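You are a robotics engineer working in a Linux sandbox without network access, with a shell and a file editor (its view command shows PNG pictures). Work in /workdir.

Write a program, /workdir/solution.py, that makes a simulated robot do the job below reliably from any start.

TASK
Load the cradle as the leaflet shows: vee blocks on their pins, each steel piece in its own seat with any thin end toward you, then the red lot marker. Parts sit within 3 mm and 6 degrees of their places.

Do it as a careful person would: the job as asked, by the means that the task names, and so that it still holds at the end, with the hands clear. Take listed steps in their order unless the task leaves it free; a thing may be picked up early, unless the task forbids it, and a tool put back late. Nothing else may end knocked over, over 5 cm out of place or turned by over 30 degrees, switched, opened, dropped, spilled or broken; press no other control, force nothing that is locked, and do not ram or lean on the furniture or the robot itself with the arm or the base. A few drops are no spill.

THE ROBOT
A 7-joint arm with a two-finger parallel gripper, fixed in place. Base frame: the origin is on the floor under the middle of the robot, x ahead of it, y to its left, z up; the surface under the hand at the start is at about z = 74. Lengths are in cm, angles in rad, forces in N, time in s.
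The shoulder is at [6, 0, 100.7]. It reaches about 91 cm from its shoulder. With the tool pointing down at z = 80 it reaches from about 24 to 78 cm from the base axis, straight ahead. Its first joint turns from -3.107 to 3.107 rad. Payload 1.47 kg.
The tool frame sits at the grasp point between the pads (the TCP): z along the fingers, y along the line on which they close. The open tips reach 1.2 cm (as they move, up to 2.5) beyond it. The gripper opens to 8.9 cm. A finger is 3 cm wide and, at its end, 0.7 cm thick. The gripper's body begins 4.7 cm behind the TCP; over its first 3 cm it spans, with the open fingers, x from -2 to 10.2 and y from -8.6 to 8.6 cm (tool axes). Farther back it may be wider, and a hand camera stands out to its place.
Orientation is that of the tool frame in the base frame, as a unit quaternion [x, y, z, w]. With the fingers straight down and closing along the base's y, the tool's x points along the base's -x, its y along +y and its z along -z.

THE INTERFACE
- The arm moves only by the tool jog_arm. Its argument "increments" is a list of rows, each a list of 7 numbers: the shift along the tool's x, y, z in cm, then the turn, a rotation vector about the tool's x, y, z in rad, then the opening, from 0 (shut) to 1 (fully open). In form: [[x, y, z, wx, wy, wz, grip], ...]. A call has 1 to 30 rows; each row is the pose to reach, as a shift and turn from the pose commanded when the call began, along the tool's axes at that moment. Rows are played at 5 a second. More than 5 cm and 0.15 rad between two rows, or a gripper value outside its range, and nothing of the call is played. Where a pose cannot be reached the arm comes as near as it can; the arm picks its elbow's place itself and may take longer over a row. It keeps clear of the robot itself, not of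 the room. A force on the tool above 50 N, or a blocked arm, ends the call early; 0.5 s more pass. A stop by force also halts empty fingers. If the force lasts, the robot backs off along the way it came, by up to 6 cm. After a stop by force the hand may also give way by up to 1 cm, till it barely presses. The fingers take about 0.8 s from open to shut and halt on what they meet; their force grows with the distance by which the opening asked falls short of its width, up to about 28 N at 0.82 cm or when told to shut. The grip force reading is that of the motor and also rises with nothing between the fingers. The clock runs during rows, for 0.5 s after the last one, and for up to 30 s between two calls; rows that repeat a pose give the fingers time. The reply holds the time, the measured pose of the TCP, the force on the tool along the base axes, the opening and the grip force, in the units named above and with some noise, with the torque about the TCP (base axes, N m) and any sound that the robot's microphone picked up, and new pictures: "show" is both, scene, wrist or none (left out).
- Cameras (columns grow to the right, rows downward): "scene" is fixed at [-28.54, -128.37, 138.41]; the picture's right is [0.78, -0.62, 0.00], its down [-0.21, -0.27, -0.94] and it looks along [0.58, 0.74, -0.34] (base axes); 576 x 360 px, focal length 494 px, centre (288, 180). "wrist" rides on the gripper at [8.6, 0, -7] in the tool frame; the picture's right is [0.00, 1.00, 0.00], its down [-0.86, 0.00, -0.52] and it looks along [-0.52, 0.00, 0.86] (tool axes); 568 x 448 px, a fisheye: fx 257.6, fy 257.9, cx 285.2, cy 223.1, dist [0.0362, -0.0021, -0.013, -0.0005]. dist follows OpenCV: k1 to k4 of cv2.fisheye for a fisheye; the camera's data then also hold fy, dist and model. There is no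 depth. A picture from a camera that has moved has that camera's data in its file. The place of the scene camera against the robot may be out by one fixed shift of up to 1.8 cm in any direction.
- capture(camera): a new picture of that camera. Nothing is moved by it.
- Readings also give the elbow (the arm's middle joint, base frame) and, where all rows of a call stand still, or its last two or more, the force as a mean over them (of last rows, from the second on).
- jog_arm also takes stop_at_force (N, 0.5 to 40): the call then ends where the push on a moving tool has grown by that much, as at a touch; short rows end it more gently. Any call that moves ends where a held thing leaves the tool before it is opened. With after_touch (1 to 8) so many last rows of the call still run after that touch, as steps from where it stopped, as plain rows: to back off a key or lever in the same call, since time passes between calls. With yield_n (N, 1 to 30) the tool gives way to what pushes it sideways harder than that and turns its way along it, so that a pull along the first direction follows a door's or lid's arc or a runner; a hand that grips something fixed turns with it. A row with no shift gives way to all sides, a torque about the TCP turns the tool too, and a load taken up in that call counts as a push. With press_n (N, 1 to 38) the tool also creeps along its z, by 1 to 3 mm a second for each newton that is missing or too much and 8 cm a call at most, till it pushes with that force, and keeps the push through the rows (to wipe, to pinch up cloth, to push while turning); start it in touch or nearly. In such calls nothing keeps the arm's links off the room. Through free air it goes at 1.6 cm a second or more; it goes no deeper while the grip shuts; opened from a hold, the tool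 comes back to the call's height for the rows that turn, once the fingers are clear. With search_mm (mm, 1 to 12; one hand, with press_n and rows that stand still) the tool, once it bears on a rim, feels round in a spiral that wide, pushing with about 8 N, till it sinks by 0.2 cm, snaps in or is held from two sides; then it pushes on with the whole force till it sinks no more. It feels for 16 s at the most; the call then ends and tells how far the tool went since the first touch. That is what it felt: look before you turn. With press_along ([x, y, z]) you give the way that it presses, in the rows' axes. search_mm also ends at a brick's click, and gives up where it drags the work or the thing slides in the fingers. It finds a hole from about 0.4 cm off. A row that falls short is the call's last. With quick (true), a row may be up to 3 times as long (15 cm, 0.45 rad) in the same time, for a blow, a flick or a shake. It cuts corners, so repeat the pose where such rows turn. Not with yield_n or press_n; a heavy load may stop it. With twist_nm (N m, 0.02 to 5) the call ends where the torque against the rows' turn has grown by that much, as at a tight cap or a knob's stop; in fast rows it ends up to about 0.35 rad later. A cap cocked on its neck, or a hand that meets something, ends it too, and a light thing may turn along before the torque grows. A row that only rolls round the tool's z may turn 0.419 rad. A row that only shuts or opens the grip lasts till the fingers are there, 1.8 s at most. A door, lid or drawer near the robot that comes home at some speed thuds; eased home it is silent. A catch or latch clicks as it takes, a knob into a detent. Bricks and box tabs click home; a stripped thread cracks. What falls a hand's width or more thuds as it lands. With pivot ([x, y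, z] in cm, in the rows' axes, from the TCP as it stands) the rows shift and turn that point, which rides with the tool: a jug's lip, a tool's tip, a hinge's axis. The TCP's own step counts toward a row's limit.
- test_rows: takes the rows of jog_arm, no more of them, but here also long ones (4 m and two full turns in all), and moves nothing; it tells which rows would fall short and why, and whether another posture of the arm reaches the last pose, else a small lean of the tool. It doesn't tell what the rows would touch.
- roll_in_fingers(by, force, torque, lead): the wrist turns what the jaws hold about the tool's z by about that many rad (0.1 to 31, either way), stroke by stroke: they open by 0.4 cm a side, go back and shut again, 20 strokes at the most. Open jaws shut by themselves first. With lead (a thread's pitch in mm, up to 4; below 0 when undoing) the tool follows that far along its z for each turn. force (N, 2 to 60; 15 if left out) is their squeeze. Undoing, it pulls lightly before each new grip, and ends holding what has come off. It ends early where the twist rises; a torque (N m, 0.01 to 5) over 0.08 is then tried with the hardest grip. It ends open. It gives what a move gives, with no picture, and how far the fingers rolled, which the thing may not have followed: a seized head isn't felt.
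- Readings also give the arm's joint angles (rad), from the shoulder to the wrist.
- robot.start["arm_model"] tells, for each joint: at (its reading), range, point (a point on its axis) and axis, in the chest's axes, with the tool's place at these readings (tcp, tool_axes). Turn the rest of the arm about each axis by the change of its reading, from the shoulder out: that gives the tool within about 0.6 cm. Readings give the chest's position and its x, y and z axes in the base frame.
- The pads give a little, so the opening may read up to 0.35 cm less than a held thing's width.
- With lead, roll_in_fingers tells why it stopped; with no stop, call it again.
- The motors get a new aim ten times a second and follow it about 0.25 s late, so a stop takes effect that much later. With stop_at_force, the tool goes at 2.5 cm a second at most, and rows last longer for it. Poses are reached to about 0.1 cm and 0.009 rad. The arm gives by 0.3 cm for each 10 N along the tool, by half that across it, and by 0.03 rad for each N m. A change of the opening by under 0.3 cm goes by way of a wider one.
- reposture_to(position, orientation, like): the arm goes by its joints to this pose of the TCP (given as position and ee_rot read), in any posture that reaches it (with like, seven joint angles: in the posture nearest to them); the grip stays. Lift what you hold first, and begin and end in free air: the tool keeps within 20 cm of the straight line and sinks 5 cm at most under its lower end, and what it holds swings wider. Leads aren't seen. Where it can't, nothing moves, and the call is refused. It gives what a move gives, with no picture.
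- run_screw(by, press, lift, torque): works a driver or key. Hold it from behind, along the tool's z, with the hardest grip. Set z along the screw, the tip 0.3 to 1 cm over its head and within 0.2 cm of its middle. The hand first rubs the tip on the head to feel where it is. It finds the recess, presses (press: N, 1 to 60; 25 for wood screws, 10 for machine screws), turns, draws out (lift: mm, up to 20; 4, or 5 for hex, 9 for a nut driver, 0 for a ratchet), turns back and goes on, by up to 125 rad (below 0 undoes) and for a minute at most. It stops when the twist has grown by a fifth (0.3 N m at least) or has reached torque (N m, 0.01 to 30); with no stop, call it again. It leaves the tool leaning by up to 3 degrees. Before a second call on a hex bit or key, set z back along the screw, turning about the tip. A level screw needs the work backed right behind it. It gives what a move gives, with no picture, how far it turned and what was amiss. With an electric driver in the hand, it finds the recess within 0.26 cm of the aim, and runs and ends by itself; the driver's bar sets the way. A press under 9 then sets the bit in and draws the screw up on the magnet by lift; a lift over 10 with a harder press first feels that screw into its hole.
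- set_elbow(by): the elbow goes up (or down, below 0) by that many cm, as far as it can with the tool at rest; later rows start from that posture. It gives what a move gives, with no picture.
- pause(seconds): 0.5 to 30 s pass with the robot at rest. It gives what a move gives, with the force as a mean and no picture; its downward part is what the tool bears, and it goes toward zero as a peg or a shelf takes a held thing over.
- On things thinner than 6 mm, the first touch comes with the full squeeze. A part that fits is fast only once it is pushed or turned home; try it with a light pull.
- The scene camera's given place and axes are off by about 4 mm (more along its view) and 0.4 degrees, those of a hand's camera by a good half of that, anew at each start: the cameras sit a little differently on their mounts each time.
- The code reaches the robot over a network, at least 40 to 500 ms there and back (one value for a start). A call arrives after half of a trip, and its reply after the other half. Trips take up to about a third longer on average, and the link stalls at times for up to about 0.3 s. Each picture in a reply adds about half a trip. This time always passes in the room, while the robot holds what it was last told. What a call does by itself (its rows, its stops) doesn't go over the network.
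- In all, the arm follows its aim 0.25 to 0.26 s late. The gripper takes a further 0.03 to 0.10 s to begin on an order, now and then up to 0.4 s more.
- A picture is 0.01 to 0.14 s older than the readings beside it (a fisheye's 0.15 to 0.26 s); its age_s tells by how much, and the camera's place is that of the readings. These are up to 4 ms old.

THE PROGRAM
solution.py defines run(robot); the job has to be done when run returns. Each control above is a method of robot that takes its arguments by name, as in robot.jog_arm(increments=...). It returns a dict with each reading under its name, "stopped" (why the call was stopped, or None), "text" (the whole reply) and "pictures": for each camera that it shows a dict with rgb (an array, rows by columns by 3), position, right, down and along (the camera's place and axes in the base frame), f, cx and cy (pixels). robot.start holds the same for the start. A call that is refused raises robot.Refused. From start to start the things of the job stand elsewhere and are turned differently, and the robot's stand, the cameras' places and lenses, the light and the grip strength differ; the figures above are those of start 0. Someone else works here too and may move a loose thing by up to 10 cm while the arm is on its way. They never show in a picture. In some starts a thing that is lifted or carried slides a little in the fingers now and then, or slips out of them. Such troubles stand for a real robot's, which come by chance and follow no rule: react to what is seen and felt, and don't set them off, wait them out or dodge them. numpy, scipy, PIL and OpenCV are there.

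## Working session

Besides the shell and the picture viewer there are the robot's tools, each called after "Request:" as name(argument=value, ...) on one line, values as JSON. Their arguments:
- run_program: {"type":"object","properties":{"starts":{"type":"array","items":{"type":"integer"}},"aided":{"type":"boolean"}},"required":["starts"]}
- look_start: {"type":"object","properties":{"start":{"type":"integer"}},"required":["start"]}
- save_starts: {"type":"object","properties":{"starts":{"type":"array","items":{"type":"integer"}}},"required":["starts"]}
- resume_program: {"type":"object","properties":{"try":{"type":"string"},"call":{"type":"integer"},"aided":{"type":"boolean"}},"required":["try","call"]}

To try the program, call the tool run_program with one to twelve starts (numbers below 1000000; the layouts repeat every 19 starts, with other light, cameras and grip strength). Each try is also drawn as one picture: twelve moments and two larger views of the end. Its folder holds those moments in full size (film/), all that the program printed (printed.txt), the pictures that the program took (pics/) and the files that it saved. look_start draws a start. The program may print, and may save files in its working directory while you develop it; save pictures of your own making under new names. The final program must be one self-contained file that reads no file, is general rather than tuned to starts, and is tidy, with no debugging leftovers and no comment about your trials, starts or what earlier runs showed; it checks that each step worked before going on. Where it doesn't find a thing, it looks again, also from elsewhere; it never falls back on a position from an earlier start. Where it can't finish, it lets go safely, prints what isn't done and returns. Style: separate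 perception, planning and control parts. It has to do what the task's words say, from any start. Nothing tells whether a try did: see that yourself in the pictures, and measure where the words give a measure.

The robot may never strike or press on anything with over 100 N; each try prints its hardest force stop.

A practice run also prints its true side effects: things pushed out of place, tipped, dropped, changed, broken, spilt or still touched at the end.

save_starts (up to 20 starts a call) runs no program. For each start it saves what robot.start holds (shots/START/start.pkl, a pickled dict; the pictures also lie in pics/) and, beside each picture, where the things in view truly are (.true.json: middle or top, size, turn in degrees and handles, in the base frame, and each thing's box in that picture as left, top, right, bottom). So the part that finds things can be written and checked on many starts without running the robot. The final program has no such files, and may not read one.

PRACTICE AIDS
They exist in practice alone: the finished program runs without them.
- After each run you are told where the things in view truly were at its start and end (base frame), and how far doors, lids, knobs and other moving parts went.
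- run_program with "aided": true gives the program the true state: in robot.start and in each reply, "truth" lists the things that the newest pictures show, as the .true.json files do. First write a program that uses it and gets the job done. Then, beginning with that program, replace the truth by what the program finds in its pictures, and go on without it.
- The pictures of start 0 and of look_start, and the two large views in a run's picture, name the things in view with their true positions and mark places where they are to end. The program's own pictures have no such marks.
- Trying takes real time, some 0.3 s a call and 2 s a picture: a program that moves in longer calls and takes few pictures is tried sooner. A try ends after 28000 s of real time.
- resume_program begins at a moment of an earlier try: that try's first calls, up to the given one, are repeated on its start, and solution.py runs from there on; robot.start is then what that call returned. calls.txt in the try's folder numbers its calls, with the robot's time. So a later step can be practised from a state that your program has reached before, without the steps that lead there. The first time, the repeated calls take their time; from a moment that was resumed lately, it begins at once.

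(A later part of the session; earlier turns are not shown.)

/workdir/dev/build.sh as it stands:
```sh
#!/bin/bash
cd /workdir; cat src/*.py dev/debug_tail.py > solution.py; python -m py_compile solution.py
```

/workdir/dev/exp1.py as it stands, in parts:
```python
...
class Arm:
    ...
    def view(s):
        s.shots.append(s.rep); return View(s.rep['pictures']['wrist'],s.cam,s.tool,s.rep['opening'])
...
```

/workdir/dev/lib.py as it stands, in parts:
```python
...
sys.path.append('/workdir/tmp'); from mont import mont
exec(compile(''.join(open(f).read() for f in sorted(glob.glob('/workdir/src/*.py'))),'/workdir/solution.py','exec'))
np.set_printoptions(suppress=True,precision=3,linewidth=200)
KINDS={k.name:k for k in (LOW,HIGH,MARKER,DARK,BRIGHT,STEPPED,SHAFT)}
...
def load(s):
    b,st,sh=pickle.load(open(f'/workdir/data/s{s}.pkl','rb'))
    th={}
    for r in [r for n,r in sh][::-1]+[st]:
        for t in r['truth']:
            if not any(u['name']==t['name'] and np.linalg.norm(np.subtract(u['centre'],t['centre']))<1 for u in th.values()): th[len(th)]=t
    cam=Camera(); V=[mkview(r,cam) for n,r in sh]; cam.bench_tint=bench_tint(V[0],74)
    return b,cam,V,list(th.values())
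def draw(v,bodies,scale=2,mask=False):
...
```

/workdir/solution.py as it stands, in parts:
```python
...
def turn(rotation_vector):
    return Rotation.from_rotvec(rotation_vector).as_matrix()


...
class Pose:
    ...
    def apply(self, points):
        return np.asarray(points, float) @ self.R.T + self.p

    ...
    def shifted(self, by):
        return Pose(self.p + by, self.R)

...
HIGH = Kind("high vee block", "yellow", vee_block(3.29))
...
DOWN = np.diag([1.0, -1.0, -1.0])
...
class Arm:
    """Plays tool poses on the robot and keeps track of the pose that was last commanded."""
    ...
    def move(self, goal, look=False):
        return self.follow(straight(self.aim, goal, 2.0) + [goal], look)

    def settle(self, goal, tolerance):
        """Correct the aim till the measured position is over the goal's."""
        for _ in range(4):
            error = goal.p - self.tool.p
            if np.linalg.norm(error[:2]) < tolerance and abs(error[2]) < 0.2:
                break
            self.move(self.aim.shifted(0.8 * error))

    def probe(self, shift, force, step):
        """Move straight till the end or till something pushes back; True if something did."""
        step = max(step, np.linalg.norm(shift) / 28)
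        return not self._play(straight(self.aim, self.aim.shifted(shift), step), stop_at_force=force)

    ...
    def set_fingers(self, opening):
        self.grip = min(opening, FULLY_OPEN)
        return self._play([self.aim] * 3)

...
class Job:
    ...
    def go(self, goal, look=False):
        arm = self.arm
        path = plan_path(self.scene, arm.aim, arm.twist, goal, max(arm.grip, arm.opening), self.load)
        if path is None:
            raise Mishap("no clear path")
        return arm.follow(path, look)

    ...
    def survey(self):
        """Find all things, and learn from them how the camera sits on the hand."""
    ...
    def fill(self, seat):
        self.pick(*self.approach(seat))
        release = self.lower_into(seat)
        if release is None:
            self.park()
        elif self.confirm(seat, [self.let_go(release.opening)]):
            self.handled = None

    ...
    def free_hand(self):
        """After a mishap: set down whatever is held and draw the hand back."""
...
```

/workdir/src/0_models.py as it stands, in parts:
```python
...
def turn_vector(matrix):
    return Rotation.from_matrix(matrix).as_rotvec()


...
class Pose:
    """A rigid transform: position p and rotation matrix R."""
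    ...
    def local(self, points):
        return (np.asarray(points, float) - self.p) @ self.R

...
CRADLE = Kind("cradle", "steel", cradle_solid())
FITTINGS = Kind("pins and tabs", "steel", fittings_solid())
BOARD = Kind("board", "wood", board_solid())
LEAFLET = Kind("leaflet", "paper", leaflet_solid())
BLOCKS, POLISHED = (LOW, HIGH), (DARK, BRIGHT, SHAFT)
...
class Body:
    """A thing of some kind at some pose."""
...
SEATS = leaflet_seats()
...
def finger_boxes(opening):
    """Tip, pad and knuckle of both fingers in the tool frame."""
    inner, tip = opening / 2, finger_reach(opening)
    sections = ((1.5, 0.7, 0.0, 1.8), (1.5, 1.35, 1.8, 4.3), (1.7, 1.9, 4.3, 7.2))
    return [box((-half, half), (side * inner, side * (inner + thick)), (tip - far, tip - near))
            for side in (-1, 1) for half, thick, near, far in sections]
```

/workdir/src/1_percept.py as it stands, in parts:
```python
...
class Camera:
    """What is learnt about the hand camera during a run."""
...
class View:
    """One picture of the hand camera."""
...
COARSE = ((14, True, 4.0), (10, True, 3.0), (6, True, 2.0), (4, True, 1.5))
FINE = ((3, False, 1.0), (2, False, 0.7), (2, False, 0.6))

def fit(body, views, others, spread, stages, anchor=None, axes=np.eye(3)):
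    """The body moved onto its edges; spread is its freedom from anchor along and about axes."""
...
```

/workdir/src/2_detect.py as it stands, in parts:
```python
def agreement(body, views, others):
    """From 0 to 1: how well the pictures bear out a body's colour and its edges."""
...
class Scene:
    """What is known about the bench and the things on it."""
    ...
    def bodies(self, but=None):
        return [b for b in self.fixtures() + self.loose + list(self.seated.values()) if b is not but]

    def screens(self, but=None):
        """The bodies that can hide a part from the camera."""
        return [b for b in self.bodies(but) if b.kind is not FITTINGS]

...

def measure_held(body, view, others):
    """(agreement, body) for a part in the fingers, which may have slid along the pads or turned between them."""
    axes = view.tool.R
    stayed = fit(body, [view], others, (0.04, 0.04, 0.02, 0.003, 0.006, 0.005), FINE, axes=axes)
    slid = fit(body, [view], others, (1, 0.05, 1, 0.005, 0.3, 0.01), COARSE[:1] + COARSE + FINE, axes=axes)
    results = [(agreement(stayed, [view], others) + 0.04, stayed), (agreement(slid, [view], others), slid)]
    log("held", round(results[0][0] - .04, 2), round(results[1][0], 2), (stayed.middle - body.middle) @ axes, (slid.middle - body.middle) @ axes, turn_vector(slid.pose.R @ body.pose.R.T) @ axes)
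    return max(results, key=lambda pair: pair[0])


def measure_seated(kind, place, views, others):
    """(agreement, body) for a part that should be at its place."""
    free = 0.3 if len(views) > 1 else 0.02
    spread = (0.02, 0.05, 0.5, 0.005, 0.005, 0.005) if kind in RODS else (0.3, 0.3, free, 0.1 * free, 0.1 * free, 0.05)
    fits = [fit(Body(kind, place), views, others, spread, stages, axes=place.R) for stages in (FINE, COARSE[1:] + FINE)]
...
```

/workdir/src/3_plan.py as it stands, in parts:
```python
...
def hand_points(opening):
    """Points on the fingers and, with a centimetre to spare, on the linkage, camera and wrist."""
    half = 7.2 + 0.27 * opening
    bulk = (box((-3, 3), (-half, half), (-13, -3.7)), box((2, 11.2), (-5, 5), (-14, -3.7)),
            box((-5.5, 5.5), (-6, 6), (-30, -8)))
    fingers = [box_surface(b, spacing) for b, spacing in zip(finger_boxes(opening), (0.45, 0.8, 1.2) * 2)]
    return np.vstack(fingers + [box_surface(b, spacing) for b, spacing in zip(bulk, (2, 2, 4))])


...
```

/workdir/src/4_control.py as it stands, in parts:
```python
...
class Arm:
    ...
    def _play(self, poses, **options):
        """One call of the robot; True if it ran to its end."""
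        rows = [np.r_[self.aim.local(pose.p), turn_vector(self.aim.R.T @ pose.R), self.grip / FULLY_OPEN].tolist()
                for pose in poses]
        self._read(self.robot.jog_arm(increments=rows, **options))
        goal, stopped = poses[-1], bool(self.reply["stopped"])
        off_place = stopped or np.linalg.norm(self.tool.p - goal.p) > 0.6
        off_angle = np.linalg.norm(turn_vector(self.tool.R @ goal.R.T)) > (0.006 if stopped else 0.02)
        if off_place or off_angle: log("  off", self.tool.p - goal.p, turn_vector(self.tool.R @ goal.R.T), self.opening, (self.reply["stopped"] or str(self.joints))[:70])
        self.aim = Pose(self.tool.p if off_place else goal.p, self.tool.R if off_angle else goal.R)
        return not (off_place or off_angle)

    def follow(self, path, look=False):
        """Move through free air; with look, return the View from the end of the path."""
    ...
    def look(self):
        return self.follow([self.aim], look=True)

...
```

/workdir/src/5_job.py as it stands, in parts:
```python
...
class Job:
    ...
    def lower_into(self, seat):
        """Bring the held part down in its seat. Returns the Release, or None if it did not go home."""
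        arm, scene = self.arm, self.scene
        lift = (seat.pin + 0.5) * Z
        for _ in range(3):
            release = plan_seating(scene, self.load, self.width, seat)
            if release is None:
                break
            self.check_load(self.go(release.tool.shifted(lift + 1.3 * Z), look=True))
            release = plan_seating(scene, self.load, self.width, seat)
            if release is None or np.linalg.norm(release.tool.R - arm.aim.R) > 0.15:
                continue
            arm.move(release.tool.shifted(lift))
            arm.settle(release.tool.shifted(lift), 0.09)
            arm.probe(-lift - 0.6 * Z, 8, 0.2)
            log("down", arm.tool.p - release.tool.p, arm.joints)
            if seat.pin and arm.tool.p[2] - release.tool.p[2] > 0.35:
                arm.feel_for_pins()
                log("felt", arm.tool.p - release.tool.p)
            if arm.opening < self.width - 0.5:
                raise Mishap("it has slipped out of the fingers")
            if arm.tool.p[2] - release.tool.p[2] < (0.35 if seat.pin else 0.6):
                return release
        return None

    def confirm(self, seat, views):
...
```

View /workdir/runs/012_start18/film.png

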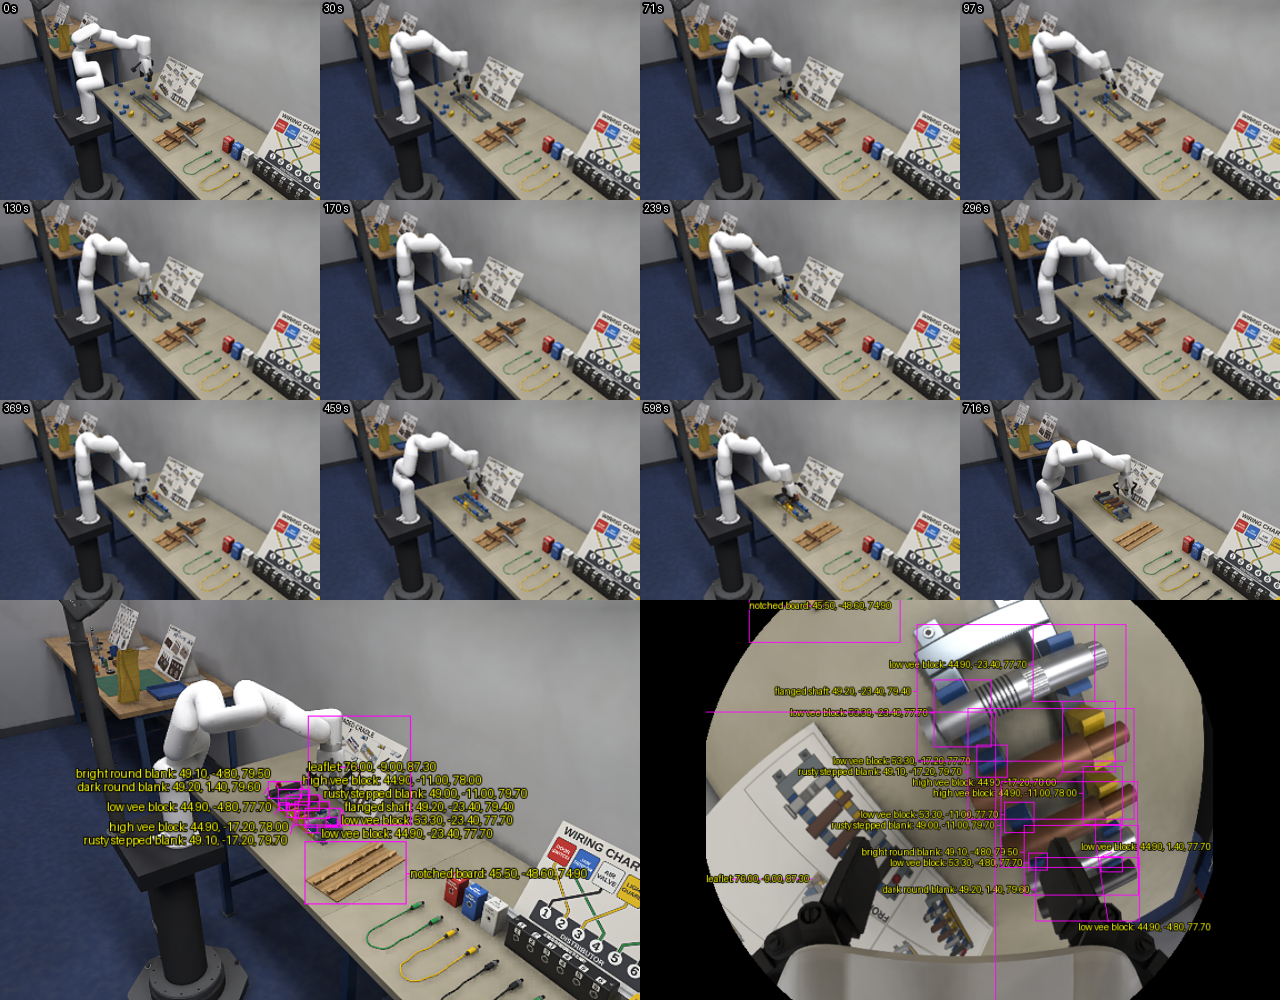

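```bash
cd /workdir && ls runs/012_start18 && grep -v '^$' runs/012_start18/printed.txt | cut -c1-150 | head -150
```

```text
calls.txt
film
film.png
pics
printed.txt
shots.pkl
solution.py
[0] == low vee block for far pins 1 0.0
[11] survey [ 49.08 -10.93  74.  ] [ 0.05 -0.04  0.1  -0.    0.   -0.    0.   -0.32 -0.33 -0.15] []
[11] == low vee block for far pins 1 41.2
[12] measure low vee block 0.86 [ 0.05 -0.01 -0.  ]
[12] grasp 0.0 [ 0.35 44.8  77.    0.    0.    0.04] 4.2 2.0 True
[13] measure low vee block 0.87 [-0.    0.01  0.  ]
[13] shut 1.99 20.8 [0.0, -0.3, -0.5] [-0.188, 0.328, 0.52, 2.32, -0.311, 0.559, 0.188]
[14] held 0.74 0.78 [0.01 0.01 0.  ] [ 0.03  0.   -0.03] [0.   0.03 0.  ]
[14]   off [ 0.01 -0.03  0.58] [ 0. -0. -0.] 1.99 stopped in row 11: the force on the tool changed by as much as was ask
[14] down [ 0.01 -0.03 -0.02] [-0.578, 0.351, 0.611, 2.218, -0.328, 0.656, -1.3]
[15] confirm far pins 1 0.88 [ 0.01  0.01 -0.  ] 0.005
[15] == low vee block for far pins 2 72.7
[16] measure low vee block 0.86 [ 0.04 -0.01 -0.  ]
[16] grasp 0.0 [-0.01 27.7  77.   -0.    0.   -0.57] 4.2 2.0 True
[17] measure low vee block 0.85 [-0.01 -0.01  0.  ]
[17] shut 2.01 21.6 [0.3, 0.6, -0.2] [-0.717, -0.239, 0.819, 2.918, 0.429, 0.422, 0.276]
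[17]   off [-0.02 -0.03 -0.05] [ 0.  0. -0.] 0.02 stopped in row 21: the held thing left the tool; the commanded pose is
low vee block for far pins 2: a move ended early (stopped in row 21: the held thing left the tool; the commanded pose is now the measured one)
[17] == low vee block for far pins 2 89.5
[21] measure low vee block 0.86 [-0.01 -0.02 -0.  ]
[21] grasp 2.7 [-0.05 43.66 77.55  0.    0.    1.39] 2.6 2.0 True
[21]   off [0.06 0.03 0.59] [0. 0. 0.] 2.67 stopped in row 10: the force on the tool changed by as much as was ask
low vee block for far pins 2: the fingers met something on the way down
[21] == low vee block for far pins 2 114.3
[22] measure low vee block 0.89 [-0.03 -0.   -0.  ]
[22] grasp 2.6 [-0.05 43.62 77.55  0.    0.   -1.76] 2.6 2.0 True
[22]   off [ 0.01 -0.05  0.6 ] [0. 0. 0.] 2.63 stopped in row 11: the force on the tool changed by as much as was ask
low vee block for far pins 2: the fingers met something on the way down
[22] == low vee block for far pins 2 130.5
[23] measure low vee block 0.8 [0.01 0.01 0.  ]
[23] grasp 3.3 [-0.06 43.55 77.5   0.21 -0.04  1.4 ] 2.6 2.0 True
[23]   off [-0.2  -0.09  0.45] [-0.  0. -0.] 2.48 stopped in row 11: the force on the tool changed by as much as was ask
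low vee block for far pins 2: the fingers met something on the way down
[23] == low vee block for far pins 2 149.9
[24] measure low vee block 0.89 [ 0.02  0.01 -0.  ]
[24] grasp 3.4 [-0.06 43.57 77.5   0.21 -0.04 -1.74] 2.6 2.0 True
[24]   off [ 0.09 -0.13  0.62] [ 0.   -0.01  0.  ] 2.56 stopped in row 11: the force on the tool changed by as much as was ask
low vee block for far pins 2: the fingers met something on the way down
[24] == low vee block for far pins 2 168.2
[25] measure low vee block 0.9 [ 0.   -0.02 -0.  ]
[25] grasp 4.1 [-0.05 43.6  77.5  -0.21  0.04  1.39] 3.2 2.0 True
[25]   off [-0.    0.11  0.52] [-0.   -0.01  0.  ] 3.23 stopped in row 10: the force on the tool changed by as much as was ask
low vee block for far pins 2: the fingers met something on the way down
[25] == low vee block for far pins 2 190.2
[26] measure low vee block 0.84 [-0.01  0.08  0.  ]
[26] grasp 4.1 [-0.06 43.49 77.38  0.38 -0.06  1.4 ] 2.6 2.0 True
[26]   off [-0.07 -0.2   0.56] [ 0. -0.  0.] 2.53 stopped in row 11: the force on the tool changed by as much as was ask
low vee block for far pins 2: the fingers met something on the way down
[26] == low vee block for far pins 2 206.6
[27] measure low vee block 0.85 [-0.01 -0.09 -0.  ]
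[27] grasp 4.0 [-0.05 43.58 77.5  -0.21  0.04 -1.74] 3.2 2.0 True
[27]   off [0.05 0.08 0.53] [-0.01 -0.    0.  ] 3.16 stopped in row 10: the force on the tool changed by as much as was ask
low vee block for far pins 2: the fingers met something on the way down
[27] == low vee block for far pins 2 228.2
[28] measure low vee block 0.64 [-0.03 -0.   -0.  ]
[28] grasp 4.0 [-0.04 43.12 77.6  -0.04 -0.21 -0.18] 6.6 4.4 True
[29] measure low vee block 0.72 [0.05 0.01 0.  ]
[29] shut 4.39 21.2 [0.8, 0.5, 0.4] [-0.286, 0.175, 0.211, 2.56, -0.307, 0.215, 0.436]
[30] held 0.9 0.9 [ 0.01 -0.01  0.  ] [ 0.02 -0.01 -0.01] [ 0.    0.01 -0.  ]
[30]   off [ 0.01 -0.    0.57] [ 0. -0. -0.] 4.39 stopped in row 11: the force on the tool changed by as much as was ask
[30] down [ 0.01 -0.   -0.03] [-0.356, 0.195, 0.239, 2.431, -0.054, 0.311, -0.073]
[31] confirm far pins 2 0.77 [ 0.05  0.05 -0.  ] 0.003
[31] == low vee block for far pins 3 259.2
[32] measure low vee block 0.88 [ 0.03  0.   -0.  ]
[32] grasp 0.0 [-0.28 22.82 77.   -0.   -0.    0.4 ] 4.2 2.0 True
[33] measure low vee block 0.83 [-0.02 -0.02  0.  ]
[33] shut 2.02 20.7 [0.3, -0.3, 0.1] [-0.358, -0.363, 0.122, 3.093, 0.099, 0.415, -0.459]
[34] held 0.76 0.8 [0.01 0.01 0.  ] [-0.02  0.01  0.06] [-0.   -0.01  0.  ]
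[34]   off [ 0.04 -0.04  0.51] [-0.01  0.    0.01] 2.02 stopped in row 11: the force on the tool changed by as much as was ask
[34] down [ 0.04 -0.04 -0.09] [-0.286, 0.323, 0.061, 2.178, -0.04, 0.642, -1.773]
[35] confirm far pins 3 0.88 [0.01 0.07 0.  ] 0.001
[35] == low vee block for far pins 4 280.5
[36] measure low vee block 0.88 [ 0.03  0.   -0.  ]
[36] grasp 0.0 [ 0.31 24.9  77.    0.    0.    0.61] 4.2 2.0 True
[37] measure low vee block 0.84 [-0.01 -0.    0.  ]
[37] shut 2.0 20.6 [0.3, 0.5, -0.8] [0.023, -0.297, 0.375, 3.019, 0.286, 0.412, -0.803]
[38] held 0.78 0.85 [-0.01  0.01 -0.  ] [-0.08  0.01  0.1 ] [-0.    0.01  0.  ]
[38]   off [-0.    0.05  0.46] [ 0.01  0.01 -0.  ] 2.0 stopped in row 11: the force on the tool changed by as much as was ask
[38] down [ 0.01 -0.06 -0.1 ] [-0.363, 0.367, 0.017, 2.103, -0.007, 0.677, -1.908]
[39] confirm far pins 4 0.88 [0.05 0.03 0.  ] 0.003
[39] == low vee block for far pins 5 303.2
[40] measure low vee block 0.9 [ 0.04  0.01 -0.  ]
[40] grasp 0.1 [ 0.3  60.56 77.    0.    0.    1.16] 4.2 2.0 True
[41] measure low vee block 0.83 [0.01 0.   0.  ]
[41] shut 2.0 20.9 [0.2, -0.5, 0.7] [0.162, 0.705, 0.162, 1.639, -0.14, 0.806, -1.08]
[42] held 0.77 0.78 [0.02 0.01 0.01] [0.03 0.01 0.05] [-0.   -0.02  0.  ]
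[42]   off [ 0.01 -0.03  0.59] [ 0. -0. -0.] 2.0 stopped in row 11: the force on the tool changed by as much as was ask
[42] down [ 0.01 -0.03 -0.01] [-0.517, 0.433, 0.058, 2.004, -0.026, 0.705, -2.014]
[43] confirm far pins 5 0.9 [-0.01  0.06  0.  ] 0.005
[43] == low vee block for near pins 1 326.9
[44] measure low vee block 0.87 [ 0.07  0.03 -0.  ]
[44] grasp 0.0 [ 0.61 37.28 77.    0.    0.    0.89] 4.2 2.0 True
[45] measure low vee block 0.83 [-0.   -0.04  0.  ]
[45] shut 2.02 20.9 [-0.3, 0.1, -0.1] [0.099, 0.113, 0.492, 2.602, -0.133, 0.438, -0.799]
[46] held 0.81 0.86 [0.01 0.01 0.  ] [-0.01  0.01  0.04] [-0. -0.  0.]
[46]   off [-0.04 -0.04  0.68] [ 0. -0. -0.] 2.02 stopped in row 11: the force on the tool changed by as much as was ask
[46] down [ 0.01  0.02 -0.04] [-0.164, 0.066, 0.201, 2.545, -0.021, 0.527, -1.515]
[47] confirm near pins 1 0.89 [ 0.04  0.09 -0.  ] 0.003
[47] == low vee block for near pins 2 349.6
[48] measure low vee block 0.87 [ 0.04 -0.   -0.  ]
[48] grasp 0.1 [ 0.7  52.67 77.    0.    0.    1.11] 4.2 2.0 True
[49] measure low vee block 0.86 [-0.    0.05 -0.  ]
[49] shut 2.02 20.9 [0.5, -0.3, -0.1] [0.325, 0.515, 0.387, 2.005, -0.305, 0.675, -0.906]
[50] held 0.84 0.86 [-0.    0.01  0.  ] [-0.04  0.01  0.04] [-0. -0.  0.]
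[50]   off [-0.02  0.07  1.36] [ 0. -0.  0.] 2.02 stopped in row 7: the force on the tool changed by as much as was aske
[50] down [0.08 0.03 0.83] [-0.272, 0.051, 0.15, 2.527, -0.017, 0.562, -1.681]
[50]   off [-0.09  0.02 -0.83] [ 0.   -0.01  0.  ] 2.02 stopped in row 5: it sank and bears again, or is held from two sides; 
[50] felt [-0.01  0.05 -0.  ]
[51] confirm near pins 2 0.85 [ 0.05  0.05 -0.  ] 0.008
[51] == low vee block for near pins 5 374.5
[52] measure low vee block 0.87 [0.11 0.05 0.  ]
[52] grasp 1.6 [ 0.43 71.58 77.    0.   -0.   -1.53] 4.2 2.0 True
[53] measure low vee block 0.8 [-0.04 -0.06 -0.  ]
[53] shut 2.02 21.2 [0.3, 0.2, -0.2] [0.419, 1.197, 0.031, 0.735, -0.03, 1.208, 1.541]
[53]   off [22.04 39.39  0.2 ] [ 0.01 -0.01 -2.38] 0.0 stopped in row 7: the held thing left the tool; the commanded pose is 
low vee block for near pins 5: a move ended early (stopped in row 7: the held thing left the tool; the commanded pose is now the measured one)
[53] == low vee block for near pins 5 391.2
[57] measure low vee block 0.88 [-0.01 -0.04 -0.  ]
[57] grasp 1.6 [ 0.43 71.69 77.    0.   -0.   -1.52] 4.2 2.0 True
[58] measure low vee block 0.82 [-0.01  0.   -0.  ]
[58] shut 1.99 21.1 [0.1, 0.3, 0.9] [0.401, 1.208, 0.07, 0.714, -0.061, 1.222, 1.532]
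[59] held 0.43 0.8 [ 0. -0.  0.] [0.09 0.01 0.09] [ 0.   -0.03  0.  ]
[59]   off [0.03 0.26 0.39] [ 0. -0.  0.] 1.99 stopped in row 11: the force on the tool changed by as much as was ask
[59] down [ 0.   -0.   -0.09] [-0.504, 0.241, -0.042, 2.293, 0.04, 0.616, -2.154]
[60] confirm near pins 5 0.89 [ 0.01  0.06 -0.  ] 0.002
[60] == high vee block for near pins 3 431.0
[61] measure high vee block 0.91 [ 0.03  0.01 -0.  ]
[61] grasp 0.0 [-0.45 28.29 77.   -0.   -0.    0.96] 4.2 2.0 True
[62] measure high vee block 0.85 [-0.    0.02  0.  ]
[62] shut 1.97 21.0 [0.6, -0.7, -0.1] [-0.503, -0.159, 0.063, 2.906, 0.035, 0.401, -0.99]
[63] held 0.86 0.86 [0.01 0.02 0.  ] [ 0.05  0.02 -0.02] [-0.  0.  0.]
[63]   off [-0.    0.08  0.66] [0. 0. 0.] 1.97 stopped in row 11: the force on the tool changed by as much as was ask
[63] down [ 0.03 -0.02 -0.  ] [-0.305, 0.108, 0.03, 2.48, -0.005, 0.559, -1.847]
[64] confirm near pins 3 0.89 [-0.01  0.05 -0.  ] 0.003
[64] == high vee block for near pins 4 453.2
[65] measure high vee block 0.83 [-0.   -0.03 -0.  ]
[65] grasp 1.6 [ 0.08 56.1  77.55  0.    0.   -2.55] 5.1 2.0 True
[66] measure high vee block 0.72 [ 0.01  0.05 -0.  ]
[66] shut 2.03 21.4 [1.5, -0.2, 2.0] [0.26, 0.569, -0.19, 1.852, 0.154, 0.738, 2.443]
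[67] held 0.51 0.91 [-0.    0.01 -0.  ] [0.13 0.02 0.04] [-0.  0.  0.]
[67]   off [ 0.06 -0.02  0.54] [0.01 0.   0.  ] 2.03 stopped in row 11: the force on the tool changed by as much as was ask
[67] down [ 0.06 -0.02 -0.06] [-0.424, 0.152, 0.005, 2.402, 0.002, 0.592, -1.993]
[68] confirm near pins 4 0.88 [0.01 0.   0.  ] 0.003
[68] == dark round blank for seat 1 485.8
[71] measure dark round blank 0.74 [-0.01 -0.09 -0.06]
[71] grasp 0.0 [-0.81 65.98 78.47  0.    0.   -0.61] 5.0 2.8 True
[72] measure dark round blank 0.62 [-0.05 -0.01  0.  ]
[72] shut 2.76 20.8 [-1.7, 0.6, 0.8] [-0.553, 0.913, -0.391, 1.271, 0.361, 1.037, 0.428]
[73] held 0.71 0.61 [-0.01 -0.03 -0.  ] [ 0.36 -0.04 -0.53] [0.   0.07 0.  ]
[73]   off [-0.12 -0.04  0.69] [0. 0. 0.] 2.76 stopped in row 6: the force on the tool changed by as much as was aske
```

```bash
cd /workdir && grep -v '^$' runs/012_start18/printed.txt | cut -c1-130 | sed -n 150,230p | grep -v confirm; cat >> dev/lib.py <<'E'

ALLK={**KINDS,'board':BOARD,'leaflet':LEAFLET,'cradle':CRADLE,'pins and tabs':FITTINGS}
class Run:
    def __init__(s,n):
        s.dir=sorted(glob.glob(f'/workdir/runs/{n}*' if isinstance(n,str) else f'/workdir/runs/*_start{n}'))[-1]
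        s.shots,e,t,B,s.bench=pickle.load(open(s.dir+'/shots.pkl','rb')); s.cam=Camera(); s.cam.error=e; s.cam.bench_tint=t
        s.bodies=[Body(ALLK[n],Pose(p,R)) for n,p,R in B]
    def __getitem__(s,i):
        pic,p,R,o,*_=s.shots[i-1]; return View({**pic,'rgb':cv2.imdecode(pic['rgb'],1)},s.cam,Pose(p,R),o)
    def scene(s,i):
        L,S=s.shots[i-1][4]; sc=Scene(s.bodies[0]); sc.bench=s.bench
        sc.leaflet=next((b for b in s.bodies if b.kind is LEAFLET),None); sc.board=next((b for b in s.bodies if b.kind is BOARD),None)
        sc.loose=[Body(ALLK[n],Pose(p,R)) for n,p,R in L]; sc.seated={SEATS[i]:Body(SEATS[i].kind,Pose(p,R)) for i,p,R in S}
        return sc
E
cat tmp/mont.py; cat > dev/show.py <<'E'
from lib import *
# show.py run pic pic ...
r=Run(int(sys.argv[1]) if '_' not in sys.argv[1] else sys.argv[1]); ims=[]
for i in map(int,sys.argv[2:]):
    B=[]
    if len(r.shots[i-1])>4 and r.shots[i-1][4]: sc=r.scene(i); B=sc.loose+list(sc.seated.values())
    im=draw(r[i],B,1 if len(sys.argv)>4 else 1.5); cv2.putText(im,str(i),(5,20),0,.7,(0,255,255),2); ims.append(im[:int(im.shape[0]*.86),int(im.shape[1]*.06):-int(im.shape[1]*.06)])
n=min(3,len(ims)); ims+=[ims[0]*0]*(-len(ims)%n)
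cv2.imwrite('/workdir/tmp/m1.png',np.vstack([np.hstack(ims[i:i+n]) for i in range(0,len(ims),n)]))
E
cd dev; python show.py 18 21 25 29
```

```text
[73]   off [-0.12 -0.04  0.69] [0. 0. 0.] 2.76 stopped in row 6: the force on the tool changed by as much as was aske
[73] down [ 0.   -0.01  0.05] [0.084, 0.138, -0.052, 2.368, 0.017, 0.644, 0.016]
[74] == bright round blank for seat 2 516.0
[77] measure bright round blank 0.83 [ 0.01 -0.08 -0.07]
[77] grasp 1.0 [-0.95 71.49 77.33 -0.08 -0.11 -0.64] 4.8 2.6 True
[78] measure bright round blank 0.69 [-0.05 -0.02  0.01]
[78] shut 2.57 20.8 [0.3, 0.9, 0.6] [-0.709, 1.059, -0.393, 1.073, 0.309, 0.956, 0.527]
[79] held 0.45 0.64 [ 0.01 -0.02  0.  ] [ 0.33 -0.02 -0.52] [-0.    0.14  0.01]
[80] held 0.62 0.63 [-0.02 -0.02 -0.  ] [-0.05 -0.01  0.04] [-0.   -0.01  0.  ]
[80]   off [ 0.19 -0.07  0.61] [ 0.01 -0.   -0.  ] 2.57 [-0.082, 0.093, -0.033, 2.449, 0.031, 0.531, -0.147]
bright round blank for seat 2: a move ended early (out of reach)
[80] == bright round blank for seat 2 542.0
[80]   off [-0.11  0.02  7.38] [ 0.01 -0.   -0.  ] 2.57 stopped in row 2: the force on the tool changed by as much as was aske
[86] measure bright round blank 0.8 [ 0.   -0.02  0.06]
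[86] grasp 0.0 [-0.11 43.05 81.27  0.   -0.01  0.12] 4.8 2.6 True
[87] measure bright round blank 0.64 [0.   0.01 0.01]
[87] shut 2.55 21.0 [-0.7, -2.9, -0.3] [-0.101, 0.129, -0.01, 2.386, 0.003, 0.623, -0.122]
[88] held 0.68 0.65 [-0.03 -0.04 -0.  ] [ 0.34 -0.04 -0.54] [0.   0.06 0.  ]
[88]   off [-0.01  0.08  0.76] [-0. -0.  0.] 2.55 stopped in row 6: the force on the tool changed by as much as was aske
[88] down [ 0.02 -0.02  0.17] [-0.098, 0.14, -0.012, 2.368, -0.005, 0.635, -0.108]
[89] == rusty stepped blank for seat 3 577.0
[92] measure rusty stepped blank 0.91 [ 0.04 -0.05  0.07]
[92] grasp 1.6 [-0.68 74.32 77.5  -0.02 -0.22  0.81] 5.2 3.0 True
[93] measure rusty stepped blank 0.81 [-0.03 -0.02  0.  ]
[93] shut 2.98 21.2 [0.2, -0.2, -0.3] [-0.611, 1.061, -0.105, 1.037, 0.08, 0.829, -0.838]
[94] held 0.87 0.87 [ 0.03 -0.03  0.  ] [ 0.06 -0.04  0.01] [ 0. -0. -0.]
[94]   off [-0.04 -0.04  0.69] [-0.    0.01  0.01] 2.98 stopped in row 6: the force on the tool changed by as much as was aske
[94] down [-0.04 -0.04  0.09] [-0.229, 0.108, -0.023, 2.48, 0.143, 0.363, -0.389]
[95] == rusty stepped blank for seat 4 601.5
[97] measure rusty stepped blank 0.89 [-0.04 -0.07 -0.1 ]
[97] grasp 0.3 [-0.98 59.79 78.56 -0.   -0.    2.7 ] 5.2 3.0 True
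[98] measure rusty stepped blank 0.8 [0.02 0.04 0.01]
[98] shut 2.98 20.6 [-0.5, 0.0, -0.6] [-0.935, 0.644, -0.051, 1.677, 0.04, 0.819, -2.717]
[99] held 0.74 0.88 [-0.   -0.04 -0.  ] [-0.11 -0.04  0.  ] [-0.   -0.01 -0.  ]
[99]   off [-0.   -0.    0.62] [-0.    0.01 -0.  ] 2.98 stopped in row 6: the force on the tool changed by as much as was aske
[99] down [-0.   -0.    0.02] [-0.236, 0.246, -0.136, 2.217, 0.049, 0.681, -0.405]
[100] == flanged shaft for seat 5 625.9
[103] measure flanged shaft 0.71 [-0.02 -0.09 -0.04]
[103] grasp 0.1 [-0.65 37.73 77.19 -0.04 -0.   -1.51] 4.6 2.4 True
[104] measure flanged shaft 0.57 [ 0.   -0.01 -0.  ]
[104] shut 2.37 21.1 [-1.1, 0.5, 0.5] [-0.255, 0.106, -0.374, 2.594, 0.021, 0.445, 1.52]
[105] held 0.65 0.5 [ 0.02 -0.03  0.  ] [ 0.28 -0.   -0.41] [0.   0.04 0.  ]
[105]   off [-0.04 -0.01  0.81] [ 0.   -0.01 -0.01] 2.37 stopped in row 6: the force on the tool changed by as much as was aske
[105] down [ 0.06 -0.01  0.21] [-0.302, 0.312, -0.195, 2.129, 0.093, 0.709, -0.553]
[106] == lot marker for the end pin 654.6
[111] measure lot marker 0.83 [-0.03 -0.01 -0.  ]
[111] grasp 0.6 [-0.04 53.53 77.92 -0.   -0.    2.66] 4.8 2.6 True
[112] measure lot marker 0.69 [-0.02  0.05 -0.  ]
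[112] shut 2.57 20.9 [0.5, 0.4, -0.1] [-0.75, 0.646, 0.77, 1.946, -0.623, 0.798, -2.25]
[113] held 0.68 0.8 [-0.01  0.01 -0.  ] [-0.08  0.02 -0.02] [ 0.   -0.03  0.  ]
[113]   off [-0.08  0.1   0.65] [-0.   -0.    0.01] 2.57 stopped in row 14: the force on the tool changed by as much as was ask
[113] down [0.06 0.06 0.04] [-0.75, 0.258, 0.871, 2.365, -0.291, 0.625, -1.232]
[114] == final check 702.4
import cv2, numpy as np, sys
def mont(files,cols,out,scale=1):
    ims=[cv2.imread(f) if isinstance(f,str) else f for f in files]
    ims=[cv2.resize(i,None,fx=scale,fy=scale,interpolation=cv2.INTER_CUBIC) for i in ims]
    while len(ims)%cols: ims.append(np.zeros_like(ims[0]))
    cv2.imwrite(out,np.vstack([np.hstack(ims[i:i+cols]) for i in range(0,len(ims),cols)]))
if __name__=='__main__':
    mont(sys.argv[4:],int(sys.argv[2]),sys.argv[1],float(sys.argv[3]))
```

View /workdir/tmp/m1.png

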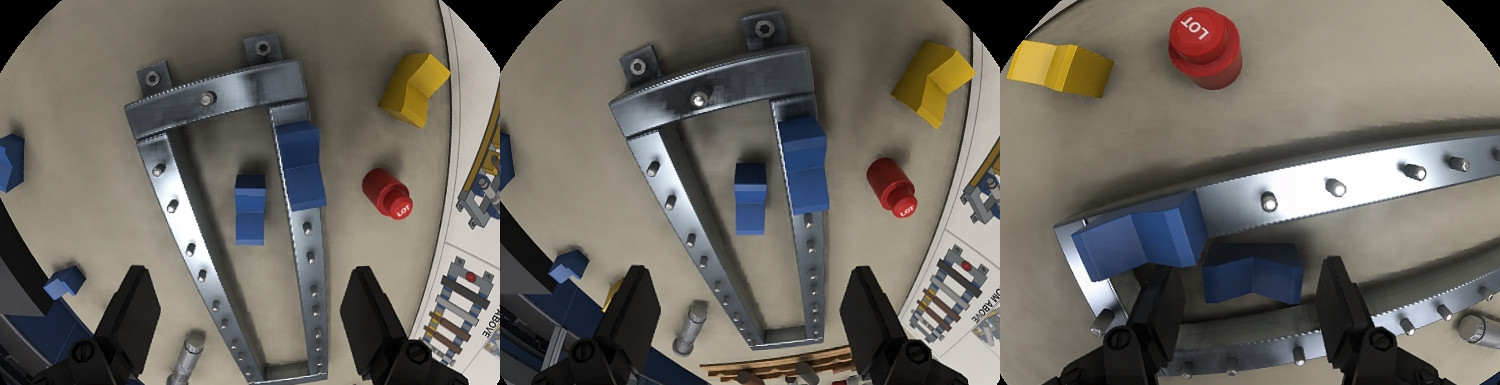

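```bash
cd /workdir && cat > dev/debug_tail.py <<'E'


import pickle, time, builtins
np.set_printoptions(suppress=True, precision=2, linewidth=200)
SHOTS, LINES, JOB = [], [], []
def log(*a): LINES.append(f"[{len(SHOTS)}] " + " ".join(map(str, a)))
def print(*a): log("!!", *a)
_init = View.__init__
def _rec(self, picture, camera, tool, opening):
    _init(self, picture, camera, tool, opening)
    sc = JOB[0].scene
    SHOTS.append(({**picture, 'rgb': cv2.imencode('.png', picture['rgb'])[1]}, tool.p, tool.R, opening,
                  sc and ([(b.kind.name, b.pose.p, b.pose.R) for b in sc.loose], [(SEATS.index(s), b.pose.p, b.pose.R) for s, b in sc.seated.items() if s in SEATS]),
                  JOB[0].arm.reply.get("truth"), JOB[0].load and (JOB[0].load.kind.name, JOB[0].load.pose.p, JOB[0].load.pose.R)))
View.__init__ = _rec
_rd = Arm._read
def _read2(self, reply):
    _rd(self, reply)
    if np.linalg.norm(reply["contact_force"]) > 15: log("  FORCE", reply["contact_force"])
    for k in reply:
        if "sound" in k or "heard" in k: log("  SOUND", reply[k])
Arm._read = _read2
def main(job): job.run()
def run(robot):
    job = Job(robot); JOB.append(job)
    try: main(job)
    finally:
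        log('cpu', round(time.process_time()))
        open('log.txt', 'w').write("\n".join(LINES) + "\n")
        sc = job.scene
        pickle.dump((SHOTS, job.arm.camera.error, job.arm.camera.bench_tint, sc and [(b.kind.name, b.pose.p, b.pose.R) for b in sc.bodies()], sc and sc.bench), open('shots.pkl', 'wb'))
        builtins.print(sum("!!" in l for l in LINES) - 1, "mishaps;", [l for l in ["!!"] + LINES if "!!" in l][-1][:70])
E
cat > dev/exp3.py <<'E'
def main(job):
    job.survey(); arm, sc = job.arm, job.scene
    def profile(top, depths, y, opening, half):
        R = sc.cradle.pose.R @ turn(np.pi / 2 * Z) @ DOWN
        job.go(Pose(sc.cradle.pose.apply([0, y, 12]), R)); arm.set_fingers(opening)
        for d in depths:
            c = Pose(sc.cradle.pose.apply([0, y, top - d + 2.5]), R)
            arm.probe(c.p - arm.aim.p, 5, 0.3); xs = []
            for s in (1, -1):
                arm.move(c); arm.settle(c, 0.1)
                arm.probe(s * 2.6 * X, 2.5, 0.1); xs.append(arm.tool.p[0]); f = arm.reply["contact_force"]; z = arm.tool.p[2] - c.p[2]
            arm.move(c)
            log("PROF", top, round(d - z, 2), arm.opening, "thick", round(half - (xs[0] - xs[1]) / 2 - arm.opening / 2, 2), f)
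    profile(2.4, (0.2, 0.5, 0.9, 1.3, 1.7, 2.1), 0, 1.2, 3.05)
    arm.move(arm.aim.shifted(8 * Z))
    s1 = SEATS[8]; s2 = SEATS[2]._replace(kind=HIGH)
    for s in (s1, s2):
        while s not in sc.seated:
            try: job.fill(s)
            except Mishap as m: print(m); job.free_hand()
    profile(5.69, (1.0, 2.0, 2.5, 3.0, 3.5, 4.0, 4.5, 5.0, 5.4), 1.5, 0.5, 3.2)
    arm.move(arm.aim.shifted(10 * Z))
E
dev/build.sh; cat dev/exp3.py >> solution.py
```

```text
(no output)
```

Request:
run_program(starts=[18], aided=true)

```text
start 18: the program ran to its end; ended at 344 s after 147 calls; force stops 0; side effects: none; picture: runs/013_start18/film.png
truly, at the start (base frame, cm): low vee block middle [48.1, 15.2, 75.3], turned -158.0 degrees; low vee block middle [27.9, -6.3, 75.3], turned -173.0 degrees; low vee block middle [36.5, 21.3, 75.3], turned 86.0 degrees; low vee block middle [46.4, 33.7, 75.3], turned -76.0 degrees; low vee block middle [63.9, 17.7, 75.3], turned -96.0 degrees; low vee block middle [33.7, -0.5, 75.3], turned -34.0 degrees; low vee block middle [71.0, 29.8, 75.3], turned 117.0 degrees; high vee block middle [61.9, 4.7, 75.6], turned -125.0 degrees; high vee block middle [31.5, -12.3, 75.6], turned 30.0 degrees; low vee block middle [29.7, 7.5, 75.3], turned 53.0 degrees; lot marker middle [59.6, -2.5, 76.2], turned 30.0 degrees; dark round blank middle [51.6, -47.7, 76.8], turned 8.0 degrees; bright round blank middle [47.3, -58.6, 75.7], turned -1.0 degrees; rusty stepped blank middle [63.1, -47.0, 76.0], turned -83.0 degrees; rusty stepped blank middle [39.5, -50.7, 76.9], turned 8.0 degrees; flanged shaft middle [36.3, -22.6, 75.4], turned 146.0 degrees
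truly, at the end (base frame, cm): low vee block middle [48.1, 15.2, 75.3], turned -158.0 degrees; low vee block middle [27.9, -6.3, 75.3], turned -173.0 degrees; low vee block middle [36.5, 21.3, 75.3], turned 86.0 degrees; low vee block middle [46.4, 33.7, 75.3], turned -76.0 degrees; low vee block middle [33.7, -0.5, 75.3], turned -34.0 degrees; high vee block middle [53.3, -11.0, 78.0], turned 89.0 degrees; high vee block middle [44.9, -11.0, 78.0], turned 91.0 degrees; low vee block middle [29.7, 7.5, 75.3], turned 53.0 degrees; lot marker middle [59.6, -2.5, 76.2], turned 30.0 degrees; dark round blank middle [51.6, -47.7, 76.8], turned 8.0 degrees; bright round blank middle [47.3, -58.6, 75.7], turned -1.0 degrees; rusty stepped blank middle [63.1, -47.0, 76.0], turned -83.0 degrees; rusty stepped blank middle [39.5, -50.7, 76.9], turned 8.0 degrees; flanged shaft middle [36.3, -22.6, 75.4], turned 146.0 degrees; leaflet middle [76.0, -9.0, 87.3], turned -90.0 degrees; notched board middle [45.5, -48.6, 74.9], turned 8.0 degrees
0 mishaps; [13] !! a move ended early (stopped in row 11: the held thing left the
```

```bash
cd /workdir && grep -E 'PROF|!!|FORCE|SOUND' runs/013*/log.txt
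```

```text
[11] PROF 2.4 0.14 1.16 thick 0.55 [2.2, -0.5, 0.1]
[11] PROF 2.4 0.49 1.16 thick 0.72 [1.9, -0.4, 0.2]
[11] PROF 2.4 0.89 1.17 thick 1.42 [1.6, 0.5, -0.5]
[11] PROF 2.4 1.34 1.17 thick 1.44 [1.0, 0.5, -0.6]
[11] PROF 2.4 1.65 1.17 thick 1.46 [1.1, 0.5, -1.0]
[11] PROF 2.4 2.13 1.17 thick 1.46 [0.7, -0.3, 0.6]
[13] !! a move ended early (stopped in row 11: the held thing left the tool; the commanded pose is now the measured one)
[24] PROF 5.69 0.97 0.49 thick 1.2 [1.1, -0.1, 0.2]
[24] PROF 5.69 1.88 0.49 thick 1.31 [1.7, -0.2, 0.8]
[24] PROF 5.69 2.42 0.49 thick 1.36 [1.0, -0.1, -0.3]
[24] PROF 5.69 2.94 0.49 thick 1.37 [1.4, -0.2, 0.6]
[24] PROF 5.69 3.47 0.49 thick 1.39 [1.3, -0.2, -0.3]
[24] PROF 5.69 4.0 0.49 thick 1.38 [0.8, -0.2, 0.4]
[24] PROF 5.69 4.46 0.49 thick 1.71 [0.2, -0.2, 1.1]
[24] PROF 5.69 4.9 0.49 thick 2.21 [-0.1, -0.2, 1.4]
[24] PROF 5.69 5.42 0.49 thick 2.6 [1.5, -0.2, 0.2]
```

```bash
cd /workdir/dev; python show.py 012_ 73 79 105 74 88 106
```

```text
(no output)
```

View /workdir/tmp/m1.png

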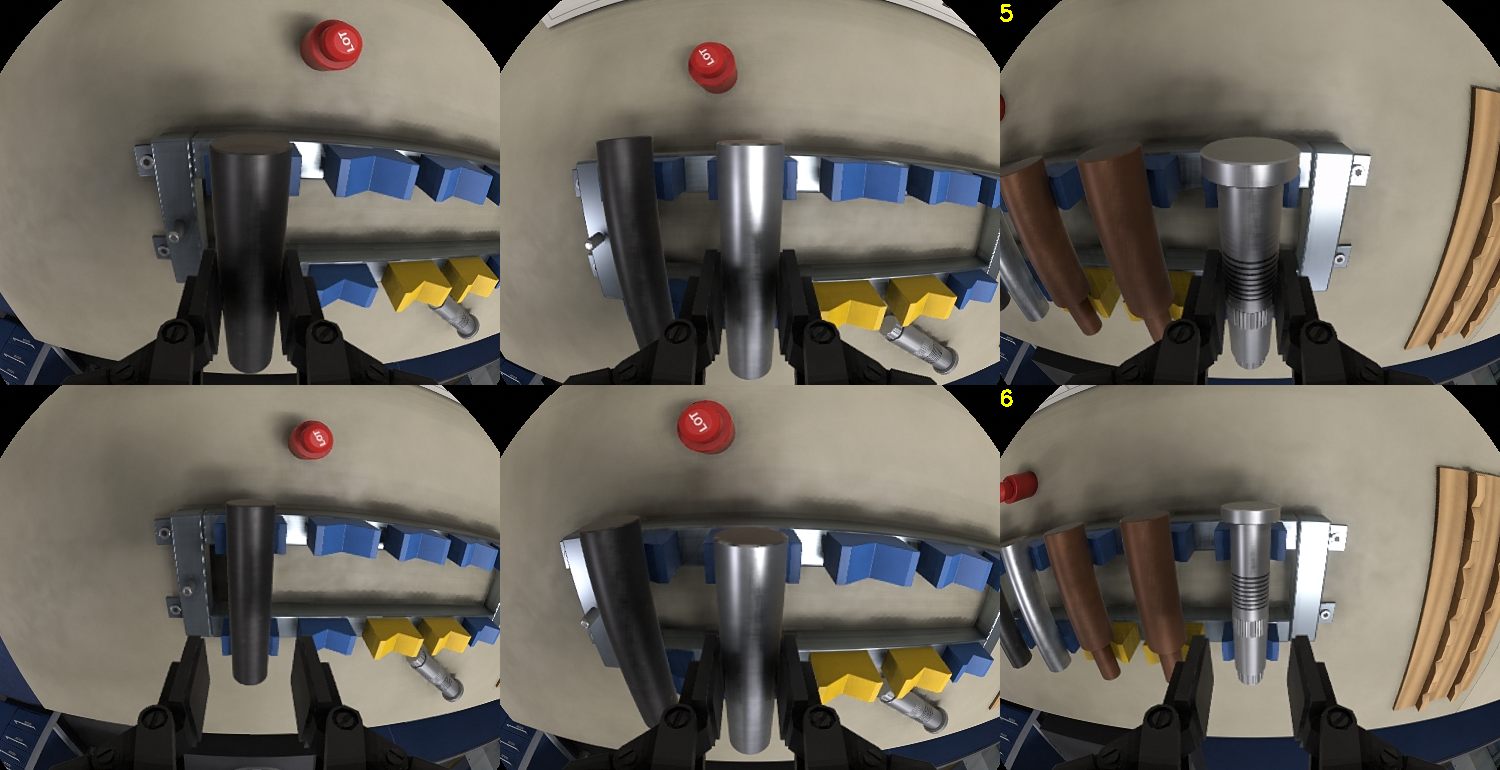

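```bash
cd /workdir && cat > dev/ed.py <<'E'
import glob
def rep(old,new,count=1):
    hits=[p for p in sorted(glob.glob('/workdir/src/*.py')) if old in open(p).read()]
    assert len(hits)==1,(hits,old[:80])
    s=open(hits[0]).read(); assert s.count(old)==count,(s.count(old),old[:80])
    open(hits[0],'w').write(s.replace(old,new))
def repdef(name,new):
    "replace a function or method by name (new includes its def line, at its indentation)"
    import re
    found=[]
    for p in sorted(glob.glob('/workdir/src/*.py')):
        L=open(p).read().split('\n')
        for i,l in enumerate(L):
            m=re.match(r'( *)def '+re.escape(name.strip())+r'\(',l)
            if m and len(m[1])==len(name)-len(name.lstrip()): found.append((p,L,i,len(m[1])))
    assert len(found)==1,(name,len(found))
    p,L,i,ind=found[0]; j=i+1
    while j<len(L) and (not L[j].strip() or len(L[j])-len(L[j].lstrip())>ind): j+=1
    if new.strip():
        while not L[j-1].strip(): j-=1
    L[i:j]=new.strip('\n').split('\n') if new.strip() else []
    open(p,'w').write('\n'.join(L))
E
cd dev && python - <<'E'
from ed import *
rep("((1.5, 0.7, 0.0, 1.8), (1.5, 1.35, 1.8, 4.3), (1.7, 1.9, 4.3, 7.2))","((1.5, 0.7, 0.0, 0.6), (1.5, 1.45, 0.6, 4.2), (1.7, 2.7, 4.2, 7.2))")
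rep("zip(finger_boxes(opening), (0.45, 0.8, 1.2) * 2)","zip(finger_boxes(opening), (0.5, 0.6, 1.0) * 2)")
rep("FINE = ((3,","WIDE = ((9, False, 3.0), (6, False, 2.0), (4, False, 1.4))\nFINE = ((3,")
repdef("measure_held",'''
def measure_held(body, view, others):
    """(agreement, body) for a part in the fingers, which may have slid along the pads or turned between them."""
    axes, loose = view.tool.R, (1, 0.05, 1, 0.005, 0.3, 0.01)
    stayed = fit(body, [view], others, (0.04, 0.04, 0.02, 0.003, 0.006, 0.005), FINE, axes=axes)
    rough = fit(body, [view], others, (1, 0.05, 0.02, 0.005, 0.1, 0.01) if body.kind in POLISHED else loose,
                COARSE[:1] + COARSE, axes=axes)
    results = [(agreement(stayed, [view], others) + 0.04, stayed)]
    for guess, stages in ((body, WIDE + FINE), (rough, FINE), (rough, WIDE + FINE)):
        slid = fit(guess, [view], others, loose, stages, body, axes)
        results.append((agreement(slid, [view], others), slid))
    b = max(results, key=lambda pair: pair[0])[1]; log("held", np.array([r[0] for r in results]), (b.middle - body.middle) @ axes, turn_vector(b.pose.R @ body.pose.R.T) @ axes)
    return max(results, key=lambda pair: pair[0])
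''')
rep("lift = (seat.pin + 0.5) * Z","lift = (max(seat.pin, 0.9) + 0.5) * Z")
rep('''            if arm.tool.p[2] - release.tool.p[2] < (0.35 if seat.pin else 0.6):
                return release
        return None
''','''            if arm.tool.p[2] - release.tool.p[2] < (0.35 if seat.pin else 0.8):
                if not seat.pin:
                    self.centre_in_vees(seat)
                return release
        return None

    def centre_in_vees(self, seat):
        """Measure a held steel piece where it rests in its vees, and shift it along them if need be."""
        arm, place = self.arm, self.scene.place(seat)
        for _ in range(2):
            score, body = measure_seated(seat.kind, place, [arm.look()], self.scene.screens())
            error = place.local(body.pose.p)[2]
            log("vees", round(score, 2), round(error, 2))
            if score < 0.4 or abs(error) < 0.13:
                break
            over = arm.aim.shifted(0.6 * Z - error * place.R[:, 2])
            arm.follow([arm.aim.shifted(0.6 * Z), over, over])
            arm.settle(over, 0.09)
            arm.probe(-1.2 * Z, 6, 0.2)
''')
rep('''if off_place or off_angle: log(''','''if (off_place or off_angle) and "as much as" not in str(self.reply["stopped"]): log(''')
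E
./build.sh
```

```text
(no output)
```

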